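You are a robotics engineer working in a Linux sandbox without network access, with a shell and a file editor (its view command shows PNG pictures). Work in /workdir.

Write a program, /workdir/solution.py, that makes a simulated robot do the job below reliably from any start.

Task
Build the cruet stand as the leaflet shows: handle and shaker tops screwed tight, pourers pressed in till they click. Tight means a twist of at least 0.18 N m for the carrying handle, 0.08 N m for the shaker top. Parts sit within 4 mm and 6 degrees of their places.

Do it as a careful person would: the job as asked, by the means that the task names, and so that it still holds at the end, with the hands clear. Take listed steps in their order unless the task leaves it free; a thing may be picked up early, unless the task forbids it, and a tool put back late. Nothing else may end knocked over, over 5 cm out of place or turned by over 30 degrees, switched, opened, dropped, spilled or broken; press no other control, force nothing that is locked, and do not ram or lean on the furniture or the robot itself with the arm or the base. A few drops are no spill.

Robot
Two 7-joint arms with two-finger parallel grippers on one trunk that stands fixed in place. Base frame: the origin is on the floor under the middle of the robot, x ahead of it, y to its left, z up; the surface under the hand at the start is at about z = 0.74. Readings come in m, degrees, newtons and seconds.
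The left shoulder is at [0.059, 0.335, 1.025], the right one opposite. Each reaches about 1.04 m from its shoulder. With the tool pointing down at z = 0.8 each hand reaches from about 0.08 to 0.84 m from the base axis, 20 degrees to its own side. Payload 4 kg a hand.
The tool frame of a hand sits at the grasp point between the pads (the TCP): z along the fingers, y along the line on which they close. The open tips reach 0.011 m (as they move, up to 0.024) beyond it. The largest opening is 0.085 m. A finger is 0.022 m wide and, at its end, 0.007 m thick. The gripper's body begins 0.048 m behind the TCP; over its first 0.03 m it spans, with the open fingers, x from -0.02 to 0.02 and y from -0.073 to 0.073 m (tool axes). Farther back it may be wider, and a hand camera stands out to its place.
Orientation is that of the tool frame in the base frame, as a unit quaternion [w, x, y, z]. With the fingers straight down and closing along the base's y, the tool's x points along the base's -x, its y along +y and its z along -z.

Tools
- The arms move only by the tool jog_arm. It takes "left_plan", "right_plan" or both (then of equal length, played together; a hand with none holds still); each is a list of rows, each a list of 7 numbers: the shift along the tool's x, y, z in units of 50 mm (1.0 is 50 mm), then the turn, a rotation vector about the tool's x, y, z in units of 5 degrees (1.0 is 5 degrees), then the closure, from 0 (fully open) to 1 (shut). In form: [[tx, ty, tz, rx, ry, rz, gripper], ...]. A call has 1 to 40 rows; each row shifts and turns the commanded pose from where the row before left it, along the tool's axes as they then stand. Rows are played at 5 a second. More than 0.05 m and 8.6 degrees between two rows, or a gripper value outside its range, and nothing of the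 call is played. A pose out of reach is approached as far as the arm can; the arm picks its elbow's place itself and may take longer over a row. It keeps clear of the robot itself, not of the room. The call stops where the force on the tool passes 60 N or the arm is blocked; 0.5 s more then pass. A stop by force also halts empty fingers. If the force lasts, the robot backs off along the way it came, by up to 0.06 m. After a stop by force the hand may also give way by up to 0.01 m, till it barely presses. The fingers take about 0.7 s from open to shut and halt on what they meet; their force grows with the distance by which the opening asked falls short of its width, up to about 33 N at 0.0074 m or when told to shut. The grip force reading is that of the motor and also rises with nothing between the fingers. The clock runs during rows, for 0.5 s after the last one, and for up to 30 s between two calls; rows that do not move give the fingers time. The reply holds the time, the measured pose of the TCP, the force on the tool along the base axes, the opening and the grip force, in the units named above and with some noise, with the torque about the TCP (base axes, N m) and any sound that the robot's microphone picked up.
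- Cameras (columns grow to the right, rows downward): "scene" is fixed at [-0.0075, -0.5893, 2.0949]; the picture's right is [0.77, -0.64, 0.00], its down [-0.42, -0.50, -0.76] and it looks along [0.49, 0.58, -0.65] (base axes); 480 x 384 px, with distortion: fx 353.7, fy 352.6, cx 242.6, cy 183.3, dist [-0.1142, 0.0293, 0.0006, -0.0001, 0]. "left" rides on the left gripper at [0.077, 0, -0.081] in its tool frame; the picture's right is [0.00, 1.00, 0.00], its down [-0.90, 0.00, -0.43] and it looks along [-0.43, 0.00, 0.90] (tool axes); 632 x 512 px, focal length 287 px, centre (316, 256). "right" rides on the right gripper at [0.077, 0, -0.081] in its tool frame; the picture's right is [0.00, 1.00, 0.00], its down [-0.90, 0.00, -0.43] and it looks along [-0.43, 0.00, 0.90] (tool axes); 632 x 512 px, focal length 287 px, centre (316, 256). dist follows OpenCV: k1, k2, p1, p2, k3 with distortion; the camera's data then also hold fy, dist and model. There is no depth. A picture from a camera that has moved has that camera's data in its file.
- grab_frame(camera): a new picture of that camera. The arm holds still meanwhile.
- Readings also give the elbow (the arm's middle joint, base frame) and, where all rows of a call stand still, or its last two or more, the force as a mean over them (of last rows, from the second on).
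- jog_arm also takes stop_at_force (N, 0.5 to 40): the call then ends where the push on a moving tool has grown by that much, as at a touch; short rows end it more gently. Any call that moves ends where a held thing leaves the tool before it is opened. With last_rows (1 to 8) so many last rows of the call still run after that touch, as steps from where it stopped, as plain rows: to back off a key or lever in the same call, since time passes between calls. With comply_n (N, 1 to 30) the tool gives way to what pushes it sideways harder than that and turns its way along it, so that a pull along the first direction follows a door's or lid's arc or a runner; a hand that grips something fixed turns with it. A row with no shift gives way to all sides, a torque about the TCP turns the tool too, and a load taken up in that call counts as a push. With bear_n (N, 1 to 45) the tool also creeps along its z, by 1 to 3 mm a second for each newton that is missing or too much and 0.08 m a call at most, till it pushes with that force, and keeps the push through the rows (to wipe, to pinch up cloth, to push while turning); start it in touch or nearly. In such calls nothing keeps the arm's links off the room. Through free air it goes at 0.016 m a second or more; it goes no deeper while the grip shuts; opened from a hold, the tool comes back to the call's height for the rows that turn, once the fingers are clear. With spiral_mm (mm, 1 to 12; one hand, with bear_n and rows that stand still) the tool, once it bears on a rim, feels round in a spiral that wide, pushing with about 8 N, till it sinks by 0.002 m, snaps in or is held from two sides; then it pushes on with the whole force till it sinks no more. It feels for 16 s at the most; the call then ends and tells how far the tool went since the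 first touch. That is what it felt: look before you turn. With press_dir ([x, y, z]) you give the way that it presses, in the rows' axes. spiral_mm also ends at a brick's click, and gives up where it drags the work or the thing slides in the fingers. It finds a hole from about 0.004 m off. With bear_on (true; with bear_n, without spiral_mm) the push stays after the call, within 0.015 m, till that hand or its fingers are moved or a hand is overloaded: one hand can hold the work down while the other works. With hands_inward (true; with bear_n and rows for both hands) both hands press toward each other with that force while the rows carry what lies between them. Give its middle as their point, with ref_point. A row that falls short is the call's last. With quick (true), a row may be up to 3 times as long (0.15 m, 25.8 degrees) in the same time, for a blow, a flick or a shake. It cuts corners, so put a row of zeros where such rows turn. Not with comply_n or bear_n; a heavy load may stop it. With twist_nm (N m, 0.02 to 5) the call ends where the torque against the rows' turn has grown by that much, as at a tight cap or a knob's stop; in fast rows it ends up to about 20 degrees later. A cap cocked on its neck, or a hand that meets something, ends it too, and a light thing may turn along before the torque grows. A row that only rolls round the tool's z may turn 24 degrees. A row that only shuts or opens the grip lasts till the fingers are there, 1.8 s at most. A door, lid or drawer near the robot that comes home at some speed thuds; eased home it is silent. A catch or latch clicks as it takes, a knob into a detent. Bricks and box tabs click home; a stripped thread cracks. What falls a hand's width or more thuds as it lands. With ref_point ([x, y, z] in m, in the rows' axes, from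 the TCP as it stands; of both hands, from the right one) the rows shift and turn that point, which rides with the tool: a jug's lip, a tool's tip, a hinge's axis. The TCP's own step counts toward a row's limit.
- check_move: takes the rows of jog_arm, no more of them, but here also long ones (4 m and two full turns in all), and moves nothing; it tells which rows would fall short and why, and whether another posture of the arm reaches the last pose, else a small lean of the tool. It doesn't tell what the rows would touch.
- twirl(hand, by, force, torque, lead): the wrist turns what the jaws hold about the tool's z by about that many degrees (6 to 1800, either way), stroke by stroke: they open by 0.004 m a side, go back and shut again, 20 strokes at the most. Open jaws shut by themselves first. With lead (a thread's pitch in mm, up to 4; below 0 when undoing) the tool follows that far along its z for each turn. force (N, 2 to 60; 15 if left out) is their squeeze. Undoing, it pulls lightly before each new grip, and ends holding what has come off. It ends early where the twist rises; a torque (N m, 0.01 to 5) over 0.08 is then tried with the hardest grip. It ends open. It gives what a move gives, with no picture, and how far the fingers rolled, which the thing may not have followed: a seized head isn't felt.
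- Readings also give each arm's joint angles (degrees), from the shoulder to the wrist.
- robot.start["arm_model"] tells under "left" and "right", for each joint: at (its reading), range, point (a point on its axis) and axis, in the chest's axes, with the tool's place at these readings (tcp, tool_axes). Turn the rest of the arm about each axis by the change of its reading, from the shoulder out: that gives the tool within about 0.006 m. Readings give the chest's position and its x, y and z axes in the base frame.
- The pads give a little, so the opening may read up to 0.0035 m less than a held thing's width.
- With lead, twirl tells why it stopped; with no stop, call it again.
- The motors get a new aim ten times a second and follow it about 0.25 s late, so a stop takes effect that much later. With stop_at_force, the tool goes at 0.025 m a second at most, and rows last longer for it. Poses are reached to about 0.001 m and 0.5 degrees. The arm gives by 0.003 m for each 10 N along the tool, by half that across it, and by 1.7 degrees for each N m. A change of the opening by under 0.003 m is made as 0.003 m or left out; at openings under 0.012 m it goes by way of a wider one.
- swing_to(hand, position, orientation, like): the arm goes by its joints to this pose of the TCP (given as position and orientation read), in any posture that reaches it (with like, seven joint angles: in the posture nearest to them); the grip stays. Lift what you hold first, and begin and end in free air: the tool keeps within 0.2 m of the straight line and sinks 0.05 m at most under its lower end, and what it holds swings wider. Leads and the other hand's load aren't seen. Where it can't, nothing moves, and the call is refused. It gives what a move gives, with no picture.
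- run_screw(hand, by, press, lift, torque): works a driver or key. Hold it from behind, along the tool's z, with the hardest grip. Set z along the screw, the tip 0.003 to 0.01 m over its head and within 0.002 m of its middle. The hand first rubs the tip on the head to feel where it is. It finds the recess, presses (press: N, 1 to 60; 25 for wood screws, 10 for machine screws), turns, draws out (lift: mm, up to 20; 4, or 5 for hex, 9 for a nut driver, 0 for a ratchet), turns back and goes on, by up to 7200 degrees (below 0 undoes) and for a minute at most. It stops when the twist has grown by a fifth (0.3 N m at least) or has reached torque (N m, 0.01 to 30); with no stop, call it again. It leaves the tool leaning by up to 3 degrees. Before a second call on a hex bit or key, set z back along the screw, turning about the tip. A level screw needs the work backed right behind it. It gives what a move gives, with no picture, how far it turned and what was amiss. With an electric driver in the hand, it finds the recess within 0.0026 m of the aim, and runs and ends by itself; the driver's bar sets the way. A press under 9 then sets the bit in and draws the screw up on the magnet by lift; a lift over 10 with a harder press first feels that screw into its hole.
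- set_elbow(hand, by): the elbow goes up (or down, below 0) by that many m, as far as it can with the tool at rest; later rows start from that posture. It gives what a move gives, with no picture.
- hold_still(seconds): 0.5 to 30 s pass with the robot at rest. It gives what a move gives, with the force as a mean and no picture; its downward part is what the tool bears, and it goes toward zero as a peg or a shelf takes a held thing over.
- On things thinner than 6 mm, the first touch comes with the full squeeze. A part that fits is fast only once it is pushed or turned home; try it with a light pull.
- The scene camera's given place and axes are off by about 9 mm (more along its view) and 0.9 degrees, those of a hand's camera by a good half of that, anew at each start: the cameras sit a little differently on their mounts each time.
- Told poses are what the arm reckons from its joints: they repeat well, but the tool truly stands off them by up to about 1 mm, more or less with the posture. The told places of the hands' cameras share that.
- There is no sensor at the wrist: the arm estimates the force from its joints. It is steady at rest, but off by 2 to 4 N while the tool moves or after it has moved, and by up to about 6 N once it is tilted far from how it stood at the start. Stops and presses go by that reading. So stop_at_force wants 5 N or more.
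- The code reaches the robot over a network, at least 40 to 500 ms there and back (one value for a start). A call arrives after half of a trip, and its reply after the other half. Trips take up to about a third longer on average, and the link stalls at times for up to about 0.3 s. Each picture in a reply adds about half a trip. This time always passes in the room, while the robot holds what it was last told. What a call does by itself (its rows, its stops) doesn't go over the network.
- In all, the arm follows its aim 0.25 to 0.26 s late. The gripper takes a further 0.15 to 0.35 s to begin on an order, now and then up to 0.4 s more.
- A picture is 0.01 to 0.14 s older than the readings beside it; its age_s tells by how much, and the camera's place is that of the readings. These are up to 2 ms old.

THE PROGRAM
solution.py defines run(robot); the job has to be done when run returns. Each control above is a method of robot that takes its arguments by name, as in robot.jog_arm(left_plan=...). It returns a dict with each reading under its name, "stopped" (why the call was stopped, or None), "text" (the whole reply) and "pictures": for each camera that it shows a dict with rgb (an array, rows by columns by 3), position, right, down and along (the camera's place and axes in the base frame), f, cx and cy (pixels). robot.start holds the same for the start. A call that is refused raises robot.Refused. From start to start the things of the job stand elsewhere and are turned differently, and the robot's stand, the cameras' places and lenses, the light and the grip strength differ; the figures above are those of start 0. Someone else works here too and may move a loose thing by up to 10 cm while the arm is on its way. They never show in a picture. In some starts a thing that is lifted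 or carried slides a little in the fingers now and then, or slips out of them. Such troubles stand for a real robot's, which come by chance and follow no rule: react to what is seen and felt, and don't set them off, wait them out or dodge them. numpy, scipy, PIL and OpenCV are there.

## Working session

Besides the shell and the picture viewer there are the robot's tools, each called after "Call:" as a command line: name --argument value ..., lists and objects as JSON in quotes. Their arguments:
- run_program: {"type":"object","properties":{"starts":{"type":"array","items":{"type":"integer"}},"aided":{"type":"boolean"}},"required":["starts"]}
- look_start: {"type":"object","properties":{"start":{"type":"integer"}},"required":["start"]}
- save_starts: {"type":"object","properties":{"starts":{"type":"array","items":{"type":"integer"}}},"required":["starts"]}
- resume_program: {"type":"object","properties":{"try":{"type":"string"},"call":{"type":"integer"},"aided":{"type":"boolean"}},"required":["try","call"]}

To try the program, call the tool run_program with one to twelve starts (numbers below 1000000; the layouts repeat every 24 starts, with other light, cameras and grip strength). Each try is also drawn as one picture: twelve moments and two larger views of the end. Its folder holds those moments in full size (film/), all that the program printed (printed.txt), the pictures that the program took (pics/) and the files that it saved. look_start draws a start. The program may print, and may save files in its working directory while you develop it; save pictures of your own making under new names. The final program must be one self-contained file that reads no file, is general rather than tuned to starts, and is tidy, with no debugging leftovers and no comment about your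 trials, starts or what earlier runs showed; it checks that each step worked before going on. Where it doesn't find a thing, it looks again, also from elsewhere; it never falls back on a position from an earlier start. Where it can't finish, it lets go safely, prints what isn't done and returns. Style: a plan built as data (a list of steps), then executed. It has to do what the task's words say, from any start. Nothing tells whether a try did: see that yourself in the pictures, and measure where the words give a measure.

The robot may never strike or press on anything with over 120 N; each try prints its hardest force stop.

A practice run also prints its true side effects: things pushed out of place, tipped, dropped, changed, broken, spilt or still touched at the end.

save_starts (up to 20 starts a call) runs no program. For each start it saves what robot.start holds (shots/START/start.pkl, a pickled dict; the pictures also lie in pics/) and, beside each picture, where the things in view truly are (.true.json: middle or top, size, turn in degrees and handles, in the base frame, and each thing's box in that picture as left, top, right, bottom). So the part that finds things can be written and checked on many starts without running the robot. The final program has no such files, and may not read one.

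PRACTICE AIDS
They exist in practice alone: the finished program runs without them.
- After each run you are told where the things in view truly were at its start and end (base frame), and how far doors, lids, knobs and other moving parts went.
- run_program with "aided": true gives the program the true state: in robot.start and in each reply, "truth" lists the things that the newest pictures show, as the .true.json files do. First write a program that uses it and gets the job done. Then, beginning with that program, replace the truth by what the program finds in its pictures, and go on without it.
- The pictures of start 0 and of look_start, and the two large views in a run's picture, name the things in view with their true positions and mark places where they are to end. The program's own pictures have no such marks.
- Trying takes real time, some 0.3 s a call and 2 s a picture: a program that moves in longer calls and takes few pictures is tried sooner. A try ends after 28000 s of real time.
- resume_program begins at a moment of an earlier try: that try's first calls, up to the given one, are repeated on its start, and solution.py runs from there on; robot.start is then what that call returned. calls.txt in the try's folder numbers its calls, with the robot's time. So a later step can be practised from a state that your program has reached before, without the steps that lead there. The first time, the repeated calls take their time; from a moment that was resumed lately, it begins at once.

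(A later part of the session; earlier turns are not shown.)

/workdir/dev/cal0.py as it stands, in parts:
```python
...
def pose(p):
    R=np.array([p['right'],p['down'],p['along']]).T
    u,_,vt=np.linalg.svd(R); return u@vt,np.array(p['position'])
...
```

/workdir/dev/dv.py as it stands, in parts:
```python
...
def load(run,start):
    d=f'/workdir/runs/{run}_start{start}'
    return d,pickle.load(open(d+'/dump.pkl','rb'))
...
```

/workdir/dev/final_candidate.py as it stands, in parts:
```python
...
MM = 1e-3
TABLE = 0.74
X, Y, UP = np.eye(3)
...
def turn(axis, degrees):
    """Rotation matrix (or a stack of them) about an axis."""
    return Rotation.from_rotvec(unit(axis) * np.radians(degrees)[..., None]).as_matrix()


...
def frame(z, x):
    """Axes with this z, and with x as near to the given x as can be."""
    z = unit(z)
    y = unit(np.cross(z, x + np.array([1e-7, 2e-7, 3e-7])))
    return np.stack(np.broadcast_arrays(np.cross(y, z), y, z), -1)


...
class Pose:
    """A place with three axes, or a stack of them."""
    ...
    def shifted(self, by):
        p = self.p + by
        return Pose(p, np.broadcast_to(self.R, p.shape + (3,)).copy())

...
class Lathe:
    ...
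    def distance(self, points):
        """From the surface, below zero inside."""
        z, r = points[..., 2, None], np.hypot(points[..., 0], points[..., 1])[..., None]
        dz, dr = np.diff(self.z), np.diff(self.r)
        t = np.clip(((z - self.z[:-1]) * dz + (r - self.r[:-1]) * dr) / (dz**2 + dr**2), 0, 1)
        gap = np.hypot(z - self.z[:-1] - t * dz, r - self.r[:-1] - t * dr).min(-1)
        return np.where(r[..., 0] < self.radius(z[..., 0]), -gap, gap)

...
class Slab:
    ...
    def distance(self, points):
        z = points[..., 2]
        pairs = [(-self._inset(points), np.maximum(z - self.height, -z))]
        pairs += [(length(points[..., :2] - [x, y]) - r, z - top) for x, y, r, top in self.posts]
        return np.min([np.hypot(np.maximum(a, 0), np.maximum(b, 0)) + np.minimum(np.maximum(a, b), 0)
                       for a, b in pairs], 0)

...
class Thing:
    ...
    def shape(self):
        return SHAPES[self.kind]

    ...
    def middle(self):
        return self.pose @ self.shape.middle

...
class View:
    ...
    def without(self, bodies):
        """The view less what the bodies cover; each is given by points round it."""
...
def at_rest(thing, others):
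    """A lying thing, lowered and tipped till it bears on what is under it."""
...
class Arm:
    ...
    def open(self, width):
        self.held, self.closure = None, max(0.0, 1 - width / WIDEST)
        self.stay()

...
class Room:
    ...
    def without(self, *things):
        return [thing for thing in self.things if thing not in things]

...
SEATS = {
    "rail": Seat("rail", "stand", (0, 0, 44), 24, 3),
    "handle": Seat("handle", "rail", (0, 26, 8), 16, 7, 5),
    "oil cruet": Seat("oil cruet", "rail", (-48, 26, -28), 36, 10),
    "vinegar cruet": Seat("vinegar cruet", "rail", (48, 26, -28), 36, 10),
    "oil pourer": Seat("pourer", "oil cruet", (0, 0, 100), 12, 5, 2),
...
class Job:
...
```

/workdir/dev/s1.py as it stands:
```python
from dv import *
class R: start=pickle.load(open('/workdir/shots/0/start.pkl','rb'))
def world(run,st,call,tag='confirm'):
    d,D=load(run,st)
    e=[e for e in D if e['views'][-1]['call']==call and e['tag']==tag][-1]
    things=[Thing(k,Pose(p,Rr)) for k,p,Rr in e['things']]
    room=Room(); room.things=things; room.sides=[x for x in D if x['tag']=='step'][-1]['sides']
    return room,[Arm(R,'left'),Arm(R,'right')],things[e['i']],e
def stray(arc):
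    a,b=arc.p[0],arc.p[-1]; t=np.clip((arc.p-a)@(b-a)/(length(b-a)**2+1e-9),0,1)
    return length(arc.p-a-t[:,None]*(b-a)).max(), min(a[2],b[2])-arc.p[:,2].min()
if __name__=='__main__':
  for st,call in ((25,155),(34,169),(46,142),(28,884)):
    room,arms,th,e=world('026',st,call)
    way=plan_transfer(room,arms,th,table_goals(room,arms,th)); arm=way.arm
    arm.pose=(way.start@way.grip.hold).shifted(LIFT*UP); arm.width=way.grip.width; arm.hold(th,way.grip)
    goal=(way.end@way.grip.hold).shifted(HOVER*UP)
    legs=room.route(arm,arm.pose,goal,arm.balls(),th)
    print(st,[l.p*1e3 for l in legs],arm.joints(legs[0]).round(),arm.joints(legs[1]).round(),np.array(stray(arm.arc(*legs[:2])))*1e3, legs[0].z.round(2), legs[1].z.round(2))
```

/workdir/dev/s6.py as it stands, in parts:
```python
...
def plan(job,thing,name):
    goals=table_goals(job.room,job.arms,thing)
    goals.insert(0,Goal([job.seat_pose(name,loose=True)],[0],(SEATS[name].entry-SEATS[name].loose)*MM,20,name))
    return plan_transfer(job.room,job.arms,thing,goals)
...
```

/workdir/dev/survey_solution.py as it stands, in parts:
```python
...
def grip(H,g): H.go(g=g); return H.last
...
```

Call:
run_program --starts '[212,213,214,215,216,217,218,219,220,221,222,223]'

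```text
start 212: the program ran to its end; ended at 1497 s after 623 calls; force stops 0; side effects: none; picture: runs/034_start212/film.png
truly, at the start (base frame, m): cruet stand middle [0.608, 0.068, 0.774], turned 95.0 degrees; holed rail middle [0.588, 0.323, 0.774], turned -90.0 degrees; green oil cruet middle [0.728, -0.195, 0.806], turned -90.0 degrees; brown vinegar cruet middle [0.751, -0.08, 0.806], turned -167.0 degrees; white salt shaker middle [0.766, -0.302, 0.756], turned -3.0 degrees; black pepper shaker middle [0.681, -0.115, 0.783], turned 123.0 degrees; blue toothpick pot middle [0.618, -0.161, 0.783], turned -121.0 degrees; carrying handle middle [0.728, 0.256, 0.766], turned -41.0 degrees; pourer middle [0.762, 0.147, 0.75], turned -56.0 degrees; shaker top middle [0.556, -0.058, 0.758], turned -135.0 degrees; shaker top middle [0.561, -0.208, 0.758], turned -124.0 degrees; white cruet board middle [0.65, -0.15, 0.745], turned -90.0 degrees; blue saucer middle [0.57, -0.5, 0.758], turned -90.0 degrees; red drying board middle [0.643, 0.324, 0.756], turned -90.0 degrees; glass holder middle [0.69, -0.497, 0.775], turned -90.0 degrees; white serving board middle [0.665, -0.5, 0.745], turned -90.0 degrees
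truly, at the end (base frame, m): cruet stand middle [0.419, -0.001, 0.774], turned 179.0 degrees; holed rail middle [0.418, -0.001, 0.788], turned 178.0 degrees; green oil cruet middle [0.466, -0.03, 0.812], turned -18.0 degrees; brown vinegar cruet middle [0.37, -0.024, 0.812], turned -168.0 degrees; white salt shaker middle [0.766, -0.302, 0.756], turned -3.0 degrees; black pepper shaker middle [0.681, -0.115, 0.783], turned 123.0 degrees; blue toothpick pot middle [0.618, -0.161, 0.783], turned -121.0 degrees; carrying handle middle [0.418, -0.027, 0.855], turned 40.0 degrees; pourer middle [0.466, -0.03, 0.882], turned -153.0 degrees; pourer middle [0.505, 0.066, 0.75], turned -113.0 degrees; shaker top middle [0.556, -0.058, 0.758], turned -135.0 degrees; shaker top middle [0.561, -0.208, 0.758], turned -124.0 degrees; blue saucer middle [0.57, -0.5, 0.758], turned -90.0 degrees; glass holder middle [0.69, -0.497, 0.775], turned -90.0 degrees; red drying board middle [0.643, 0.324, 0.756], turned -90.0 degrees; white serving board middle [0.665, -0.5, 0.745], turned -90.0 degrees
handle: it slipped from the fingers
vinegar pourer: it slipped from the fingers
vinegar pourer: no way to get at the pourer
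vinegar pourer: no way to get at the pourer
vinegar pourer: no way to get at the pourer
vinegar pourer: no way to get at the pourer
Not done: set in (vinegar pourer), press pourer (vinegar pourer), set in (salt shaker), set in (pepper shaker), set in (salt top), screw top (salt top), set in (pepper top), screw top (pepper top), set in (toothpick pot)

start 213: the program ran to its end; ended at 1757 s after 994 calls; force stops 0; side effects: none; picture: runs/034_start213/film.png
truly, at the start (base frame, m): cruet stand middle [0.567, -0.022, 0.774], turned 33.0 degrees; holed rail middle [0.595, 0.23, 0.774], turned -90.0 degrees; green oil cruet middle [0.739, -0.341, 0.806], turned -86.0 degrees; brown vinegar cruet middle [0.736, -0.188, 0.806], turned -55.0 degrees; white salt shaker middle [0.636, -0.345, 0.783], turned -120.0 degrees; black pepper shaker middle [0.719, -0.277, 0.783], turned 129.0 degrees; blue toothpick pot middle [0.65, -0.25, 0.783], turned -90.0 degrees; carrying handle middle [0.691, 0.194, 0.772], turned -98.0 degrees; pourer middle [0.705, 0.29, 0.772], turned -90.0 degrees; pourer middle [0.586, 0.117, 0.75], turned -106.0 degrees; shaker top middle [0.567, -0.159, 0.758], turned -125.0 degrees; shaker top middle [0.575, -0.29, 0.758], turned -90.0 degrees; red drying board middle [0.65, 0.23, 0.756], turned -90.0 degrees; white cruet board middle [0.65, -0.25, 0.745], turned -90.0 degrees
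truly, at the end (base frame, m): cruet stand middle [0.418, 0.0, 0.774], turned 179.0 degrees; holed rail middle [0.418, 0.0, 0.788], turned 179.0 degrees; green oil cruet middle [0.465, -0.027, 0.812], turned -82.0 degrees; brown vinegar cruet middle [0.369, -0.025, 0.812], turned -48.0 degrees; white salt shaker middle [0.47, 0.033, 0.789], turned -17.0 degrees; black pepper shaker middle [0.367, 0.034, 0.789], turned -80.0 degrees; blue toothpick pot middle [0.418, 0.036, 0.789], turned -104.0 degrees; carrying handle middle [0.418, -0.026, 0.855], turned -88.0 degrees; pourer middle [0.369, -0.025, 0.882], turned -104.0 degrees; pourer middle [0.465, -0.027, 0.882], turned 118.0 degrees; shaker top middle [0.47, 0.033, 0.823], turned -84.0 degrees; shaker top middle [0.367, 0.034, 0.823], turned 16.0 degrees; white cruet board middle [0.65, -0.25, 0.745], turned -90.0 degrees; blue saucer middle [0.57, -0.6, 0.758], turned -90.0 degrees
oil pourer: it slipped from the fingers
The cruet stand is built.

start 214: the program ran to its end; ended at 1908 s after 954 calls; force stops 0; side effects: none; picture: runs/034_start214/film.png
truly, at the start (base frame, m): cruet stand middle [0.719, 0.105, 0.774], turned -78.0 degrees; holed rail middle [0.647, 0.328, 0.774], turned -97.0 degrees; green oil cruet middle [0.89, -0.3, 0.762], turned -90.0 degrees; brown vinegar cruet middle [0.896, -0.06, 0.762], turned 89.0 degrees; white salt shaker middle [0.7, -0.215, 0.783], turned -90.0 degrees; black pepper shaker middle [0.72, -0.081, 0.783], turned 11.0 degrees; blue toothpick pot middle [0.61, -0.083, 0.783], turned 54.0 degrees; carrying handle middle [0.754, 0.273, 0.772], turned 141.0 degrees; pourer middle [0.764, 0.373, 0.772], turned -97.0 degrees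; pourer middle [0.756, 0.314, 0.772], turned -97.0 degrees; shaker top middle [0.638, -0.133, 0.758], turned -179.0 degrees; shaker top middle [0.756, -0.201, 0.758], turned 98.0 degrees; red drying board middle [0.702, 0.321, 0.756], turned -97.0 degrees; white cruet board middle [0.7, -0.15, 0.745], turned -90.0 degrees
truly, at the end (base frame, m): cruet stand middle [0.424, 0.0, 0.774], turned 173.0 degrees; holed rail middle [0.423, 0.0, 0.788], turned 172.0 degrees; green oil cruet middle [0.468, -0.033, 0.812], turned 80.0 degrees; brown vinegar cruet middle [0.373, -0.02, 0.812], turned -143.0 degrees; white salt shaker middle [0.481, 0.026, 0.789], turned -66.0 degrees; black pepper shaker middle [0.375, 0.041, 0.789], turned 54.0 degrees; blue toothpick pot middle [0.429, 0.035, 0.789], turned 9.0 degrees; carrying handle middle [0.421, -0.026, 0.855], turned 41.0 degrees; pourer middle [0.373, -0.02, 0.882], turned -99.0 degrees; pourer middle [0.468, -0.033, 0.882], turned -103.0 degrees; shaker top middle [0.481, 0.026, 0.823], turned -6.0 degrees; shaker top middle [0.375, 0.041, 0.823], turned 157.0 degrees; blue saucer middle [0.62, -0.5, 0.758], turned -90.0 degrees
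The cruet stand is built.

start 215: the program ran to its end; ended at 1625 s after 975 calls; force stops 0; side effects: none; picture: runs/034_start215/film.png
truly, at the start (base frame, m): cruet stand middle [0.675, 0.067, 0.774], turned 180.0 degrees; holed rail middle [0.595, 0.28, 0.774], turned -90.0 degrees; green oil cruet middle [0.844, -0.266, 0.762], turned 93.0 degrees; brown vinegar cruet middle [0.763, -0.169, 0.806], turned -40.0 degrees; white salt shaker middle [0.552, -0.178, 0.783], turned 68.0 degrees; black pepper shaker middle [0.687, -0.143, 0.783], turned -136.0 degrees; blue toothpick pot middle [0.65, -0.2, 0.783], turned -90.0 degrees; carrying handle middle [0.705, 0.22, 0.821], turned -90.0 degrees; pourer middle [0.73, 0.165, 0.75], turned 66.0 degrees; pourer middle [0.705, 0.28, 0.772], turned -90.0 degrees; shaker top middle [0.604, -0.188, 0.758], turned -18.0 degrees; shaker top middle [0.575, -0.24, 0.758], turned -90.0 degrees; red drying board middle [0.65, 0.28, 0.756], turned -90.0 degrees; white cruet board middle [0.65, -0.2, 0.745], turned -90.0 degrees; blue saucer middle [0.57, -0.55, 0.758], turned -90.0 degrees; glass holder middle [0.69, -0.547, 0.775], turned -90.0 degrees
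truly, at the end (base frame, m): cruet stand middle [0.421, 0.0, 0.774], turned 180.0 degrees; holed rail middle [0.421, 0.0, 0.788], turned -179.0 degrees; green oil cruet middle [0.469, -0.027, 0.812], turned -144.0 degrees; brown vinegar cruet middle [0.373, -0.028, 0.812], turned -46.0 degrees; white salt shaker middle [0.472, 0.034, 0.789], turned 146.0 degrees; black pepper shaker middle [0.37, 0.033, 0.789], turned 143.0 degrees; blue toothpick pot middle [0.421, 0.034, 0.789], turned -90.0 degrees; carrying handle middle [0.421, -0.026, 0.855], turned -100.0 degrees; pourer middle [0.373, -0.028, 0.882], turned 93.0 degrees; pourer middle [0.469, -0.027, 0.882], turned -97.0 degrees; shaker top middle [0.37, 0.033, 0.823], turned 59.0 degrees; shaker top middle [0.472, 0.034, 0.823], turned 74.0 degrees; blue saucer middle [0.57, -0.55, 0.758], turned -90.0 degrees; white cruet board middle [0.65, -0.2, 0.745], turned -90.0 degrees
toothpick pot: it slipped from the fingers
The cruet stand is built.

start 216: the program ran to its end; ended at 1530 s after 829 calls; force stops 0; side effects: none; picture: runs/034_start216/film.png
truly, at the start (base frame, m): cruet stand middle [0.636, 0.026, 0.774], turned 74.0 degrees; holed rail middle [0.643, 0.249, 0.774], turned -68.0 degrees; green oil cruet middle [0.781, -0.24, 0.806], turned -88.0 degrees; brown vinegar cruet middle [0.778, -0.15, 0.806], turned -88.0 degrees; white salt shaker middle [0.691, -0.278, 0.783], turned -126.0 degrees; black pepper shaker middle [0.691, -0.144, 0.783], turned 117.0 degrees; blue toothpick pot middle [0.701, -0.198, 0.783], turned -88.0 degrees; carrying handle middle [0.744, 0.239, 0.772], turned -144.0 degrees; pourer middle [0.723, 0.346, 0.772], turned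 -68.0 degrees; pourer middle [0.745, 0.29, 0.772], turned -68.0 degrees; shaker top middle [0.629, -0.186, 0.758], turned -118.0 degrees; shaker top middle [0.605, -0.125, 0.758], turned 74.0 degrees; red drying board middle [0.694, 0.27, 0.756], turned -68.0 degrees; white cruet board middle [0.701, -0.198, 0.745], turned -88.0 degrees
truly, at the end (base frame, m): cruet stand middle [0.421, -0.001, 0.774], turned 178.0 degrees; holed rail middle [0.421, -0.001, 0.788], turned 178.0 degrees; green oil cruet middle [0.468, -0.03, 0.812], turned 64.0 degrees; brown vinegar cruet middle [0.373, -0.026, 0.812], turned -89.0 degrees; white salt shaker middle [0.476, 0.031, 0.789], turned -33.0 degrees; black pepper shaker middle [0.372, 0.035, 0.789], turned -124.0 degrees; blue toothpick pot middle [0.423, 0.035, 0.789], turned 122.0 degrees; carrying handle middle [0.42, -0.027, 0.855], turned 110.0 degrees; pourer middle [0.468, -0.03, 0.882], turned -68.0 degrees; pourer middle [0.373, -0.026, 0.882], turned -68.0 degrees; shaker top middle [0.372, 0.035, 0.823], turned -19.0 degrees; shaker top middle [0.476, 0.031, 0.823], turned 151.0 degrees; blue saucer middle [0.62, -0.55, 0.758], turned -90.0 degrees
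The cruet stand is built.

start 217: the program ran to its end; ended at 1945 s after 1163 calls; force stops 0; side effects: none; picture: runs/034_start217/film.png
truly, at the start (base frame, m): cruet stand middle [0.599, -0.122, 0.774], turned -8.0 degrees; holed rail middle [0.545, 0.13, 0.774], turned -90.0 degrees; green oil cruet middle [0.68, -0.53, 0.763], turned 176.0 degrees; brown vinegar cruet middle [0.703, -0.264, 0.806], turned 105.0 degrees; white salt shaker middle [0.422, -0.287, 0.756], turned 89.0 degrees; black pepper shaker middle [0.533, -0.377, 0.783], turned 68.0 degrees; blue toothpick pot middle [0.602, -0.411, 0.783], turned -108.0 degrees; carrying handle middle [0.677, 0.085, 0.772], turned 127.0 degrees; pourer middle [0.655, 0.19, 0.772], turned -90.0 degrees; pourer middle [0.548, 0.021, 0.75], turned 109.0 degrees; shaker top middle [0.587, -0.294, 0.758], turned 88.0 degrees; shaker top middle [0.658, -0.392, 0.758], turned -128.0 degrees; red drying board middle [0.6, 0.13, 0.756], turned -90.0 degrees; white cruet board middle [0.6, -0.35, 0.745], turned -90.0 degrees; blue saucer middle [0.52, -0.7, 0.758], turned -90.0 degrees; glass holder middle [0.64, -0.697, 0.775], turned -90.0 degrees
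truly, at the end (base frame, m): cruet stand middle [0.38, -0.052, 0.774], turned 176.0 degrees; holed rail middle [0.38, -0.052, 0.788], turned 175.0 degrees; green oil cruet middle [0.425, -0.082, 0.812], turned 48.0 degrees; brown vinegar cruet middle [0.33, -0.074, 0.812], turned 149.0 degrees; white salt shaker middle [0.436, -0.024, 0.789], turned 33.0 degrees; black pepper shaker middle [0.332, -0.016, 0.789], turned 88.0 degrees; blue toothpick pot middle [0.382, -0.016, 0.789], turned 43.0 degrees; carrying handle middle [0.378, -0.078, 0.855], turned -71.0 degrees; pourer middle [0.425, -0.082, 0.882], turned -151.0 degrees; pourer middle [0.33, -0.074, 0.882], turned -63.0 degrees; shaker top middle [0.436, -0.024, 0.823], turned -150.0 degrees; shaker top middle [0.332, -0.016, 0.823], turned 11.0 degrees; white cruet board middle [0.6, -0.35, 0.745], turned -90.0 degrees
truly, parts that move: cake box right lid wing turns from 90 (shut) to 0 (open) degrees: 0 at the start, 0 to 0 on the way, 0 at the end; cake box lid turns from 90 (shut) to 0 (open) degrees: 0 at the start, 0 to 0 on the way, 0 at the end; cake box lid flap turns from 90 (shut) to 0 (open) degrees: 0 at the start, 0 to 0 on the way, 0 at the end; cake box left lid wing turns from 90 (shut) to 0 (open) degrees: 0 at the start, 0 to 0 on the way, 0 at the end
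vinegar pourer: it slipped from the fingers
salt shaker: it slipped from the fingers
salt top: the fingers did not close on it
The cruet stand is built.

start 218: the program ran to its end; ended at 1381 s after 828 calls; force stops 0; side effects: none; picture: runs/034_start218/film.png
truly, at the start (base frame, m): cruet stand middle [0.64, -0.01, 0.774], turned -178.0 degrees; holed rail middle [0.606, 0.208, 0.774], turned -77.0 degrees; green oil cruet middle [0.728, -0.329, 0.806], turned 141.0 degrees; brown vinegar cruet middle [0.735, -0.204, 0.806], turned -88.0 degrees; white salt shaker middle [0.624, -0.337, 0.783], turned -125.0 degrees; black pepper shaker middle [0.639, -0.119, 0.756], turned 2.0 degrees; blue toothpick pot middle [0.658, -0.252, 0.783], turned -88.0 degrees; carrying handle middle [0.755, 0.171, 0.765], turned -172.0 degrees; pourer middle [0.699, 0.292, 0.772], turned -77.0 degrees; pourer middle [0.713, 0.233, 0.772], turned -77.0 degrees; shaker top middle [0.563, -0.185, 0.758], turned 142.0 degrees; shaker top middle [0.569, -0.267, 0.758], turned -81.0 degrees; red drying board middle [0.659, 0.221, 0.756], turned -77.0 degrees; white cruet board middle [0.658, -0.252, 0.745], turned -88.0 degrees; cruet stand leaflet middle [0.922, 0.084, 0.873], turned -91.0 degrees
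truly, at the end (base frame, m): cruet stand middle [0.423, 0.0, 0.774], turned 177.0 degrees; holed rail middle [0.423, 0.0, 0.788], turned 176.0 degrees; green oil cruet middle [0.47, -0.03, 0.812], turned 142.0 degrees; brown vinegar cruet middle [0.373, -0.023, 0.812], turned -74.0 degrees; white salt shaker middle [0.478, 0.031, 0.789], turned -55.0 degrees; black pepper shaker middle [0.374, 0.038, 0.789], turned 164.0 degrees; blue toothpick pot middle [0.424, 0.036, 0.789], turned -103.0 degrees; carrying handle middle [0.421, -0.026, 0.855], turned 108.0 degrees; pourer middle [0.47, -0.03, 0.882], turned -61.0 degrees; pourer middle [0.373, -0.023, 0.882], turned -62.0 degrees; shaker top middle [0.478, 0.031, 0.823], turned -118.0 degrees; shaker top middle [0.374, 0.038, 0.823], turned 41.0 degrees; white cruet board middle [0.658, -0.252, 0.745], turned -88.0 degrees; blue saucer middle [0.57, -0.6, 0.758], turned -90.0 degrees
The cruet stand is built.

start 219: the program ran to its end; ended at 1774 s after 921 calls; force stops 0; side effects: none; picture: runs/034_start219/film.png
truly, at the start (base frame, m): cruet stand middle [0.638, 0.072, 0.774], turned 13.0 degrees; holed rail middle [0.594, 0.28, 0.774], turned -91.0 degrees; green oil cruet middle [0.474, -0.223, 0.762], turned -88.0 degrees; brown vinegar cruet middle [0.773, -0.118, 0.806], turned 174.0 degrees; white salt shaker middle [0.672, -0.342, 0.756], turned 7.0 degrees; black pepper shaker middle [0.584, -0.105, 0.783], turned 85.0 degrees; blue toothpick pot middle [0.724, -0.227, 0.783], turned -44.0 degrees; carrying handle middle [0.712, 0.24, 0.771], turned 130.0 degrees; pourer middle [0.705, 0.34, 0.772], turned -90.0 degrees; pourer middle [0.705, 0.28, 0.772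], turned -90.0 degrees; shaker top middle [0.61, -0.176, 0.758], turned 60.0 degrees; shaker top middle [0.67, -0.105, 0.758], turned -26.0 degrees; white cruet board middle [0.666, -0.189, 0.745], turned -87.0 degrees; red drying board middle [0.65, 0.28, 0.756], turned -90.0 degrees
truly, at the end (base frame, m): cruet stand middle [0.42, 0.0, 0.774], turned 177.0 degrees; holed rail middle [0.419, 0.0, 0.788], turned 176.0 degrees; green oil cruet middle [0.465, -0.029, 0.812], turned -52.0 degrees; brown vinegar cruet middle [0.37, -0.023, 0.812], turned 173.0 degrees; white salt shaker middle [0.474, 0.031, 0.789], turned -100.0 degrees; black pepper shaker middle [0.37, 0.036, 0.789], turned -58.0 degrees; blue toothpick pot middle [0.422, 0.035, 0.789], turned 167.0 degrees; carrying handle middle [0.419, -0.026, 0.855], turned 61.0 degrees; pourer middle [0.465, -0.029, 0.882], turned -93.0 degrees; pourer middle [0.37, -0.023, 0.882], turned -107.0 degrees; shaker top middle [0.474, 0.031, 0.823], turned 107.0 degrees; shaker top middle [0.37, 0.036, 0.823], turned 55.0 degrees; blue saucer middle [0.57, -0.55, 0.758], turned -90.0 degrees; white cruet board middle [0.666, -0.189, 0.745], turned -87.0 degrees
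The cruet stand is built.

start 220: the program ran to its end; ended at 1973 s after 1013 calls; force stops 0; side effects: none; picture: runs/034_start220/film.png
truly, at the start (base frame, m): cruet stand middle [0.568, -0.117, 0.774], turned -34.0 degrees; holed rail middle [0.595, 0.13, 0.774], turned -90.0 degrees; green oil cruet middle [0.843, -0.469, 0.762], turned 89.0 degrees; brown vinegar cruet middle [0.748, -0.322, 0.806], turned -93.0 degrees; white salt shaker middle [0.633, -0.439, 0.783], turned -31.0 degrees; black pepper shaker middle [0.662, -0.214, 0.756], turned 153.0 degrees; blue toothpick pot middle [0.682, -0.326, 0.783], turned 75.0 degrees; carrying handle middle [0.705, 0.07, 0.821], turned -90.0 degrees; pourer middle [0.557, 0.017, 0.75], turned 67.0 degrees; pourer middle [0.684, 0.016, 0.75], turned -118.0 degrees; shaker top middle [0.6, -0.359, 0.758], turned -170.0 degrees; shaker top middle [0.703, -0.41, 0.758], turned -81.0 degrees; red drying board middle [0.65, 0.13, 0.756], turned -90.0 degrees; white cruet board middle [0.65, -0.35, 0.745], turned -90.0 degrees; cruet stand leaflet middle [0.906, -0.063, 0.873], turned -84.0 degrees
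truly, at the end (base frame, m): cruet stand middle [0.422, 0.001, 0.774], turned 177.0 degrees; holed rail middle [0.422, 0.001, 0.788], turned 176.0 degrees; green oil cruet middle [0.467, -0.029, 0.812], turned 99.0 degrees; brown vinegar cruet middle [0.372, -0.022, 0.812], turned -38.0 degrees; white salt shaker middle [0.476, 0.032, 0.789], turned 37.0 degrees; black pepper shaker middle [0.372, 0.038, 0.789], turned -5.0 degrees; blue toothpick pot middle [0.424, 0.037, 0.789], turned 61.0 degrees; carrying handle middle [0.421, -0.025, 0.855], turned -101.0 degrees; pourer middle [0.467, -0.029, 0.882], turned 66.0 degrees; pourer middle [0.372, -0.022, 0.882], turned 0.0 degrees; shaker top middle [0.476, 0.032, 0.823], turned -53.0 degrees; shaker top middle [0.372, 0.038, 0.823], turned 38.0 degrees; white cruet board middle [0.65, -0.35, 0.745], turned -90.0 degrees
The cruet stand is built.

start 221: the program ran to its end; ended at 1778 s after 1009 calls; force stops 0; side effects: none; picture: runs/034_start221/film.png
truly, at the start (base frame, m): cruet stand middle [0.634, -0.054, 0.774], turned -86.0 degrees; holed rail middle [0.595, 0.18, 0.774], turned -90.0 degrees; green oil cruet middle [0.749, -0.336, 0.806], turned -66.0 degrees; brown vinegar cruet middle [0.673, -0.13, 0.779], turned 9.0 degrees; white salt shaker middle [0.65, -0.365, 0.783], turned -90.0 degrees; black pepper shaker middle [0.566, -0.317, 0.783], turned -116.0 degrees; blue toothpick pot middle [0.681, -0.291, 0.783], turned -156.0 degrees; carrying handle middle [0.725, 0.129, 0.772], turned 134.0 degrees; pourer middle [0.64, 0.069, 0.75], turned -65.0 degrees; pourer middle [0.701, 0.071, 0.75], turned 82.0 degrees; shaker top middle [0.575, -0.26, 0.758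], turned -90.0 degrees; shaker top middle [0.567, -0.205, 0.758], turned -136.0 degrees; red drying board middle [0.65, 0.18, 0.756], turned -90.0 degrees; white cruet board middle [0.65, -0.3, 0.745], turned -90.0 degrees; cruet stand leaflet middle [0.903, -0.022, 0.873], turned -91.0 degrees
truly, at the end (base frame, m): cruet stand middle [0.421, -0.001, 0.774], turned 172.0 degrees; holed rail middle [0.421, 0.0, 0.788], turned 172.0 degrees; green oil cruet middle [0.463, -0.033, 0.812], turned -69.0 degrees; brown vinegar cruet middle [0.369, -0.018, 0.812], turned 88.0 degrees; white salt shaker middle [0.477, 0.026, 0.789], turned 101.0 degrees; black pepper shaker middle [0.373, 0.041, 0.789], turned 2.0 degrees; blue toothpick pot middle [0.425, 0.036, 0.789], turned 24.0 degrees; carrying handle middle [0.418, -0.026, 0.855], turned -72.0 degrees; pourer middle [0.463, -0.033, 0.882], turned 89.0 degrees; pourer middle [0.369, -0.018, 0.882], turned -15.0 degrees; shaker top middle [0.373, 0.041, 0.823], turned 52.0 degrees; shaker top middle [0.477, 0.026, 0.823], turned -95.0 degrees; white cruet board middle [0.65, -0.3, 0.745], turned -90.0 degrees
The cruet stand is built.

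start 222: the program ran to its end; ended at 1652 s after 959 calls; force stops 0; side effects: none; picture: runs/034_start222/film.png
truly, at the start (base frame, m): cruet stand middle [0.631, -0.071, 0.774], turned 73.0 degrees; holed rail middle [0.645, 0.18, 0.774], turned -90.0 degrees; green oil cruet middle [0.678, -0.473, 0.762], turned 1.0 degrees; brown vinegar cruet middle [0.793, -0.207, 0.806], turned 176.0 degrees; white salt shaker middle [0.598, -0.17, 0.765], turned -3.0 degrees; black pepper shaker middle [0.696, -0.256, 0.783], turned 164.0 degrees; blue toothpick pot middle [0.685, -0.353, 0.783], turned 142.0 degrees; carrying handle middle [0.754, 0.081, 0.764], turned -8.0 degrees; pourer middle [0.646, 0.065, 0.75], turned -120.0 degrees; pourer middle [0.755, 0.18, 0.772], turned -90.0 degrees; shaker top middle [0.753, -0.315, 0.758], turned 89.0 degrees; shaker top middle [0.625, -0.285, 0.758], turned -20.0 degrees; white cruet board middle [0.7, -0.3, 0.745], turned -90.0 degrees; blue saucer middle [0.62, -0.65, 0.758], turned -90.0 degrees
truly, at the end (base frame, m): cruet stand middle [0.42, 0.0, 0.774], turned 179.0 degrees; holed rail middle [0.42, 0.0, 0.788], turned 179.0 degrees; green oil cruet middle [0.468, -0.027, 0.812], turned -147.0 degrees; brown vinegar cruet middle [0.373, -0.026, 0.812], turned 167.0 degrees; white salt shaker middle [0.472, 0.033, 0.789], turned 141.0 degrees; black pepper shaker middle [0.368, 0.035, 0.789], turned 32.0 degrees; blue toothpick pot middle [0.421, 0.035, 0.789], turned 127.0 degrees; carrying handle middle [0.42, -0.026, 0.855], turned -88.0 degrees; pourer middle [0.373, -0.026, 0.882], turned 178.0 degrees; pourer middle [0.468, -0.027, 0.882], turned -140.0 degrees; shaker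 top middle [0.368, 0.035, 0.823], turned -163.0 degrees; shaker top middle [0.472, 0.033, 0.823], turned 63.0 degrees; white cruet board middle [0.7, -0.3, 0.745], turned -90.0 degrees
truly, parts that move: cake box left side turns from 90 (shut) to 0 (open) degrees: 0 at the start, 0 to 0 on the way, 0 at the end; cake box lid turns from 90 (shut) to 0 (open) degrees: 0 at the start, 0 to 0 on the way, 0 at the end; cake box left lid wing turns from 90 (shut) to 0 (open) degrees: 0 at the start, 0 to 0 on the way, 0 at the end; cake box back wall turns from 90 (shut) to 0 (open) degrees: -0 at the start, -0 to -0 on the way, -0 at the end; cake box right lid wing turns from 90 (shut) to 0 (open) degrees: 0 at the start, 0 to 0 on the way, 0 at the end; cake box lid flap turns from 90 (shut) to 0 (open) degrees: 0 at the start, 0 to 0 on the way, 0 at the end
rail: it slipped from the fingers
The cruet stand is built.

start 223: the program ran to its end; ended at 1623 s after 935 calls; force stops 0; side effects: none; picture: runs/034_start223/film.png
truly, at the start (base frame, m): cruet stand middle [0.592, -0.093, 0.774], turned -142.0 degrees; holed rail middle [0.545, 0.13, 0.774], turned -90.0 degrees; green oil cruet middle [0.711, -0.41, 0.806], turned 128.0 degrees; brown vinegar cruet middle [0.689, -0.525, 0.763], turned 179.0 degrees; white salt shaker middle [0.694, -0.201, 0.756], turned 176.0 degrees; black pepper shaker middle [0.6, -0.285, 0.783], turned -90.0 degrees; blue toothpick pot middle [0.636, -0.373, 0.783], turned -42.0 degrees; carrying handle middle [0.655, 0.07, 0.821], turned -90.0 degrees; pourer middle [0.655, 0.19, 0.772], turned -90.0 degrees; pourer middle [0.655, 0.13, 0.772], turned -90.0 degrees; shaker top middle [0.537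, -0.279, 0.758], turned -180.0 degrees; shaker top middle [0.566, -0.357, 0.758], turned 117.0 degrees; white cruet board middle [0.6, -0.35, 0.745], turned -90.0 degrees; red drying board middle [0.6, 0.13, 0.756], turned -90.0 degrees; blue saucer middle [0.52, -0.7, 0.758], turned -90.0 degrees
truly, at the end (base frame, m): cruet stand middle [0.385, -0.05, 0.774], turned 174.0 degrees; holed rail middle [0.384, -0.051, 0.788], turned 173.0 degrees; green oil cruet middle [0.428, -0.082, 0.812], turned 53.0 degrees; brown vinegar cruet middle [0.333, -0.071, 0.812], turned 27.0 degrees; white salt shaker middle [0.439, -0.025, 0.789], turned -87.0 degrees; black pepper shaker middle [0.337, -0.013, 0.789], turned 15.0 degrees; blue toothpick pot middle [0.388, -0.015, 0.789], turned -49.0 degrees; carrying handle middle [0.382, -0.076, 0.855], turned -101.0 degrees; pourer middle [0.428, -0.082, 0.882], turned -139.0 degrees; pourer middle [0.333, -0.071, 0.882], turned -108.0 degrees; shaker top middle [0.439, -0.025, 0.823], turned -93.0 degrees; shaker top middle [0.337, -0.013, 0.823], turned -108.0 degrees; white cruet board middle [0.6, -0.35, 0.745], turned -90.0 degrees
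salt shaker: it slipped from the fingers
The cruet stand is built.
```

```bash
cd /workdir; d=runs/034_start212; ls $d/pics | grep png | sort -n | tail -8; python3 - <<'EOF'
import glob,cv2,numpy as np
d='/workdir/runs/034_start212'
fs=sorted([f for f in glob.glob(d+'/pics/*.png') if '/000_' not in f],key=lambda f:int(f.split('/')[-1].split('_')[0]))
cv2.imwrite('/workdir/v/a.png',np.vstack([np.hstack([cv2.imread(f) for f in fs[i:i+2 or None]]) for i in (-4,-2)]))
EOF
```

```text
644_right.png
646_right.png
648_right.png
656_left.png
659_left.png
661_left.png
666_left.png
670_left.png
```

View /workdir/v/a.png

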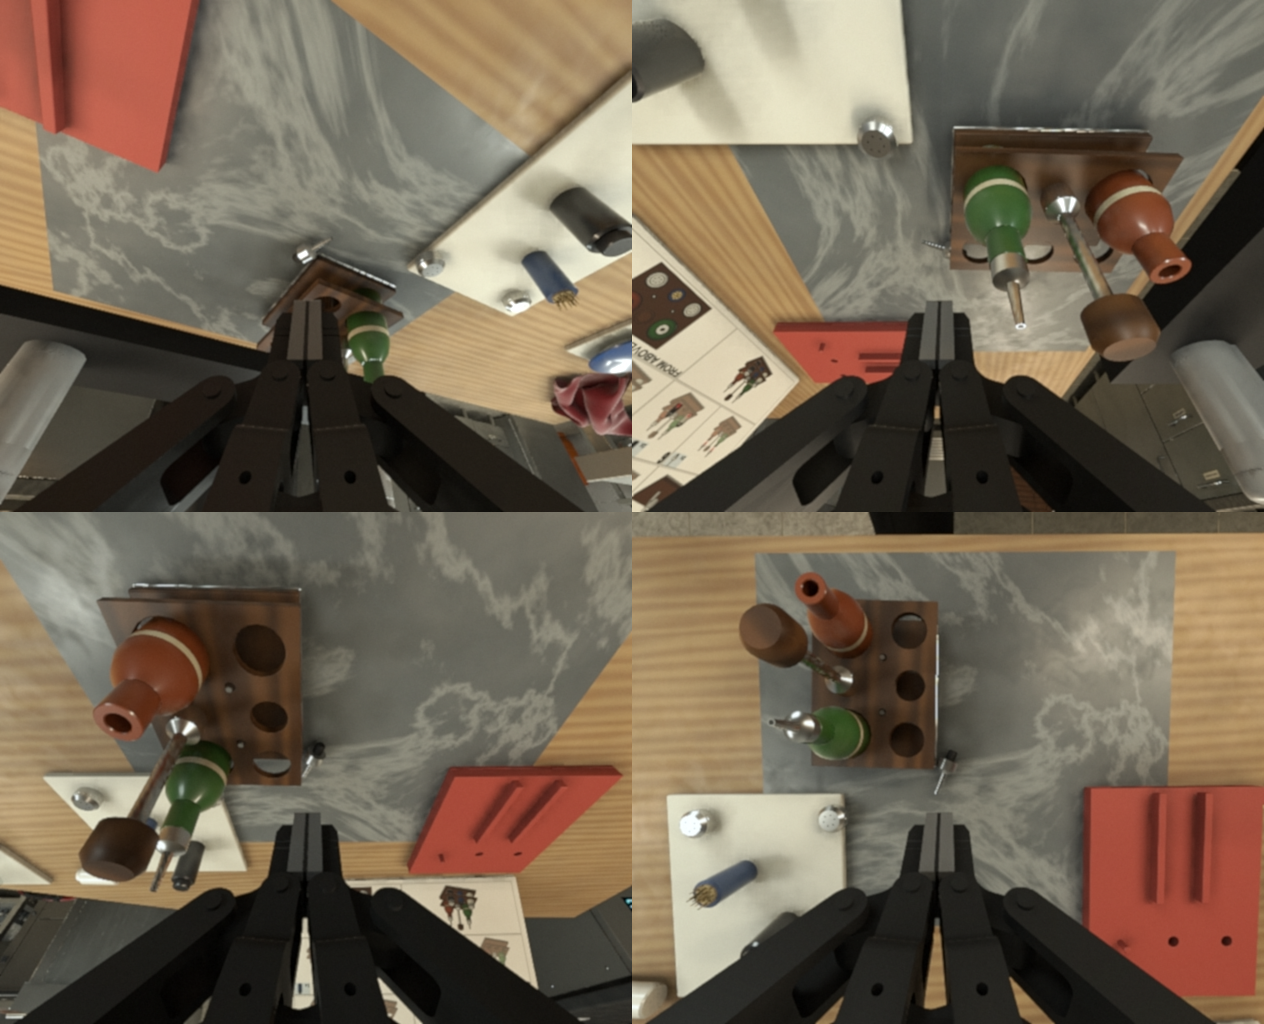

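```bash
cd /workdir/dev; cat s6.py | head -40; cat > h1.py <<'EOF'
"""parts that have rolled against the stand: can they be freed?"""
from dv import *
import collections, time
start=pickle.load(open(sorted(glob.glob('/workdir/shots/*/start.pkl'))[0],'rb'))
class R: pass
R.start=start; R.Refused=KeyError
order=list(SEATS)
def scene(name,run='033',st=135):
    d,D=load(run,st); e=[e for e in D if e['tag']=='step' and e['step']==('set_in',name)][0]
    job=Job(R); job.room.things=[Thing(k,Pose(p,Rr)) for k,p,Rr in e['things']]; job.room.sides=e['sides']
    job.placed={k:job.room.things[i] for k,i in e['placed'].items()}
    return job
def against(job,th,rng,walls):
    wall=walls[rng.integers(len(walls))]; a,b=wall.shape.half
    for _ in range(500):
        side=rng.integers(4); n=turn(UP,90.*side)@X; t=np.cross(UP,n); h,l=(a,b) if side%2==0 else (b,a)
        n,t=wall.pose.R@n,wall.pose.R@t
        axis=turn(UP,rng.normal()*15+180.*rng.integers(2))@t
        c=np.r_[wall.pose.p[:2],TABLE+th.shape.r.max()]+t*rng.uniform(-l-.01,l+.01)+n*(h+.06)
        th.pose=Pose(c-axis*th.shape.belly[2],frame(axis,UP))
        th.pose=at_rest(th,[]).pose
        for _ in range(100):
            if wall.distance(th.pose@th.shape.around).min()<.7*MM: break
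            th.pose=th.pose.shifted(-n*MM*.7)
        else: continue
        if all(o.distance(th.pose@th.shape.around).min()>0 for o in job.room.without(th,wall)) and th.middle[0]>.3: return side
    return None
if __name__=='__main__':
  rng=np.random.default_rng(int(sys.argv[1])); N=int(sys.argv[2])
  for name in sys.argv[3:]:
    res=[]
    for k in range(N):
        job=scene(name); kind=SEATS[name].kind
        th=[t for t in job.room.without(*job.placed.values()) if t.kind==kind][0]
        side=against(job,th,rng,[job.placed['stand']]); p0=th.middle.copy(); hist=''
        for _ in range(6):
            way=job.plan(th,name)
            if way is None: hist+='X'; break
            if way.goal is None: th.pose=th.pose.shifted(way.end.p-way.start.p); hist+='r'
            else: hist+='G' if way.grip.opening-way.grip.width>7*MM else 'g'; break
        res.append(f'{side}{hist}')
    print(name,sum(r[-1] not in 'gG' for r in res),'/',N,' '.join(sorted(res)),flush=True)
EOF
time (OMP_NUM_THREADS=1 python3 h1.py 0 24 handle "vinegar cruet" "vinegar pourer" & OMP_NUM_THREADS=1 python3 h1.py 1 24 "pepper shaker" "pepper top" "toothpick pot"; wait)
```

```text
from s1 import *
def at_step(run,st,step,k=0):
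    d,D=load(run,st); e=[e for e in D if e['tag']=='step' and e['step']==step][k]
    class RR(R): Refused=ValueError
    job=Job(RR); job.room.things=[Thing(k,Pose(p,Rr)) for k,p,Rr in e['things']]; job.room.sides=e['sides']
    job.placed={k:job.room.things[i] for k,i in e['placed'].items()}
    return job
def plan(job,thing,name):
    goals=table_goals(job.room,job.arms,thing)
    goals.insert(0,Goal([job.seat_pose(name,loose=True)],[0],(SEATS[name].entry-SEATS[name].loose)*MM,20,name))
    return plan_transfer(job.room,job.arms,thing,goals)
if __name__=='__main__':
    job=at_step('028',53,('set_in','oil cruet')); th=job.loose('oil cruet'); w=plan(job,th,'oil cruet'); arm=w.arm
    tool=w.start@w.grip.hold; hov=backed(tool); b=job.beside(arm,hov,-hov.z)
    print(arm.side,w.grip.lean,w.cost,tool.p*1e3,tool.z.round(2),[arm.slack(x) for x in(tool,hov,b)],arm.joints(hov),arm.joints(b))
    room,arms,th,e=world('028',32,516)
    way=plan_transfer(room,arms,th,table_goals(room,arms,th)); arm=way.arm
    print(way.grip.lean,way.cost,way.end.p)
pepper shaker 19 / 24 0X 0X 0X 0X 0X 1X 1X 1X 1X 1X 1X 1X 1rG 1rrG 2X 2X 2X 2rG 3X 3X 3X 3X 3rG 3rrG
handle 6 / 24 0G 0G 0G 0g 0rrG 1G 1G 1G 1G 1X 1X 2G 2G 2G 2G 2G 2X 2g 3G 3G 3G 3X 3X 3X
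pepper top 24 / 24 0X 0X 0X 0X 0X 0X 0X 0X 0X 1X 1X 1X 1X 2X 2X 2X 2X 3X 3X 3X 3X 3X 3X 3X
toothpick pot 17 / 24 0G 0X 0X 0X 0X 1X 1X 1X 1rG 2X 2X 2X 2X 2X 2X 2X 2X 2rrG 3X 3X 3rG 3rG 3rG 3rG
vinegar cruet 1 / 24 0G 0G 0G 0G 0G 0G 0rG 0rG 1G 1G 1G 1X 2G 2G 2G 2G 2rG 2rG 3G 3G 3rG 3rG 3rG 3rG
vinegar pourer 21 / 24 0X 0X 0X 0X 0X 0X 0X 1X 1X 1X 1X 2X 2X 2X 2X 2X 2X 2X 2X 2rG 2rrG 3G 3X 3X
real	1m23.607s
user	2m27.264s
sys	0m2.004s
```

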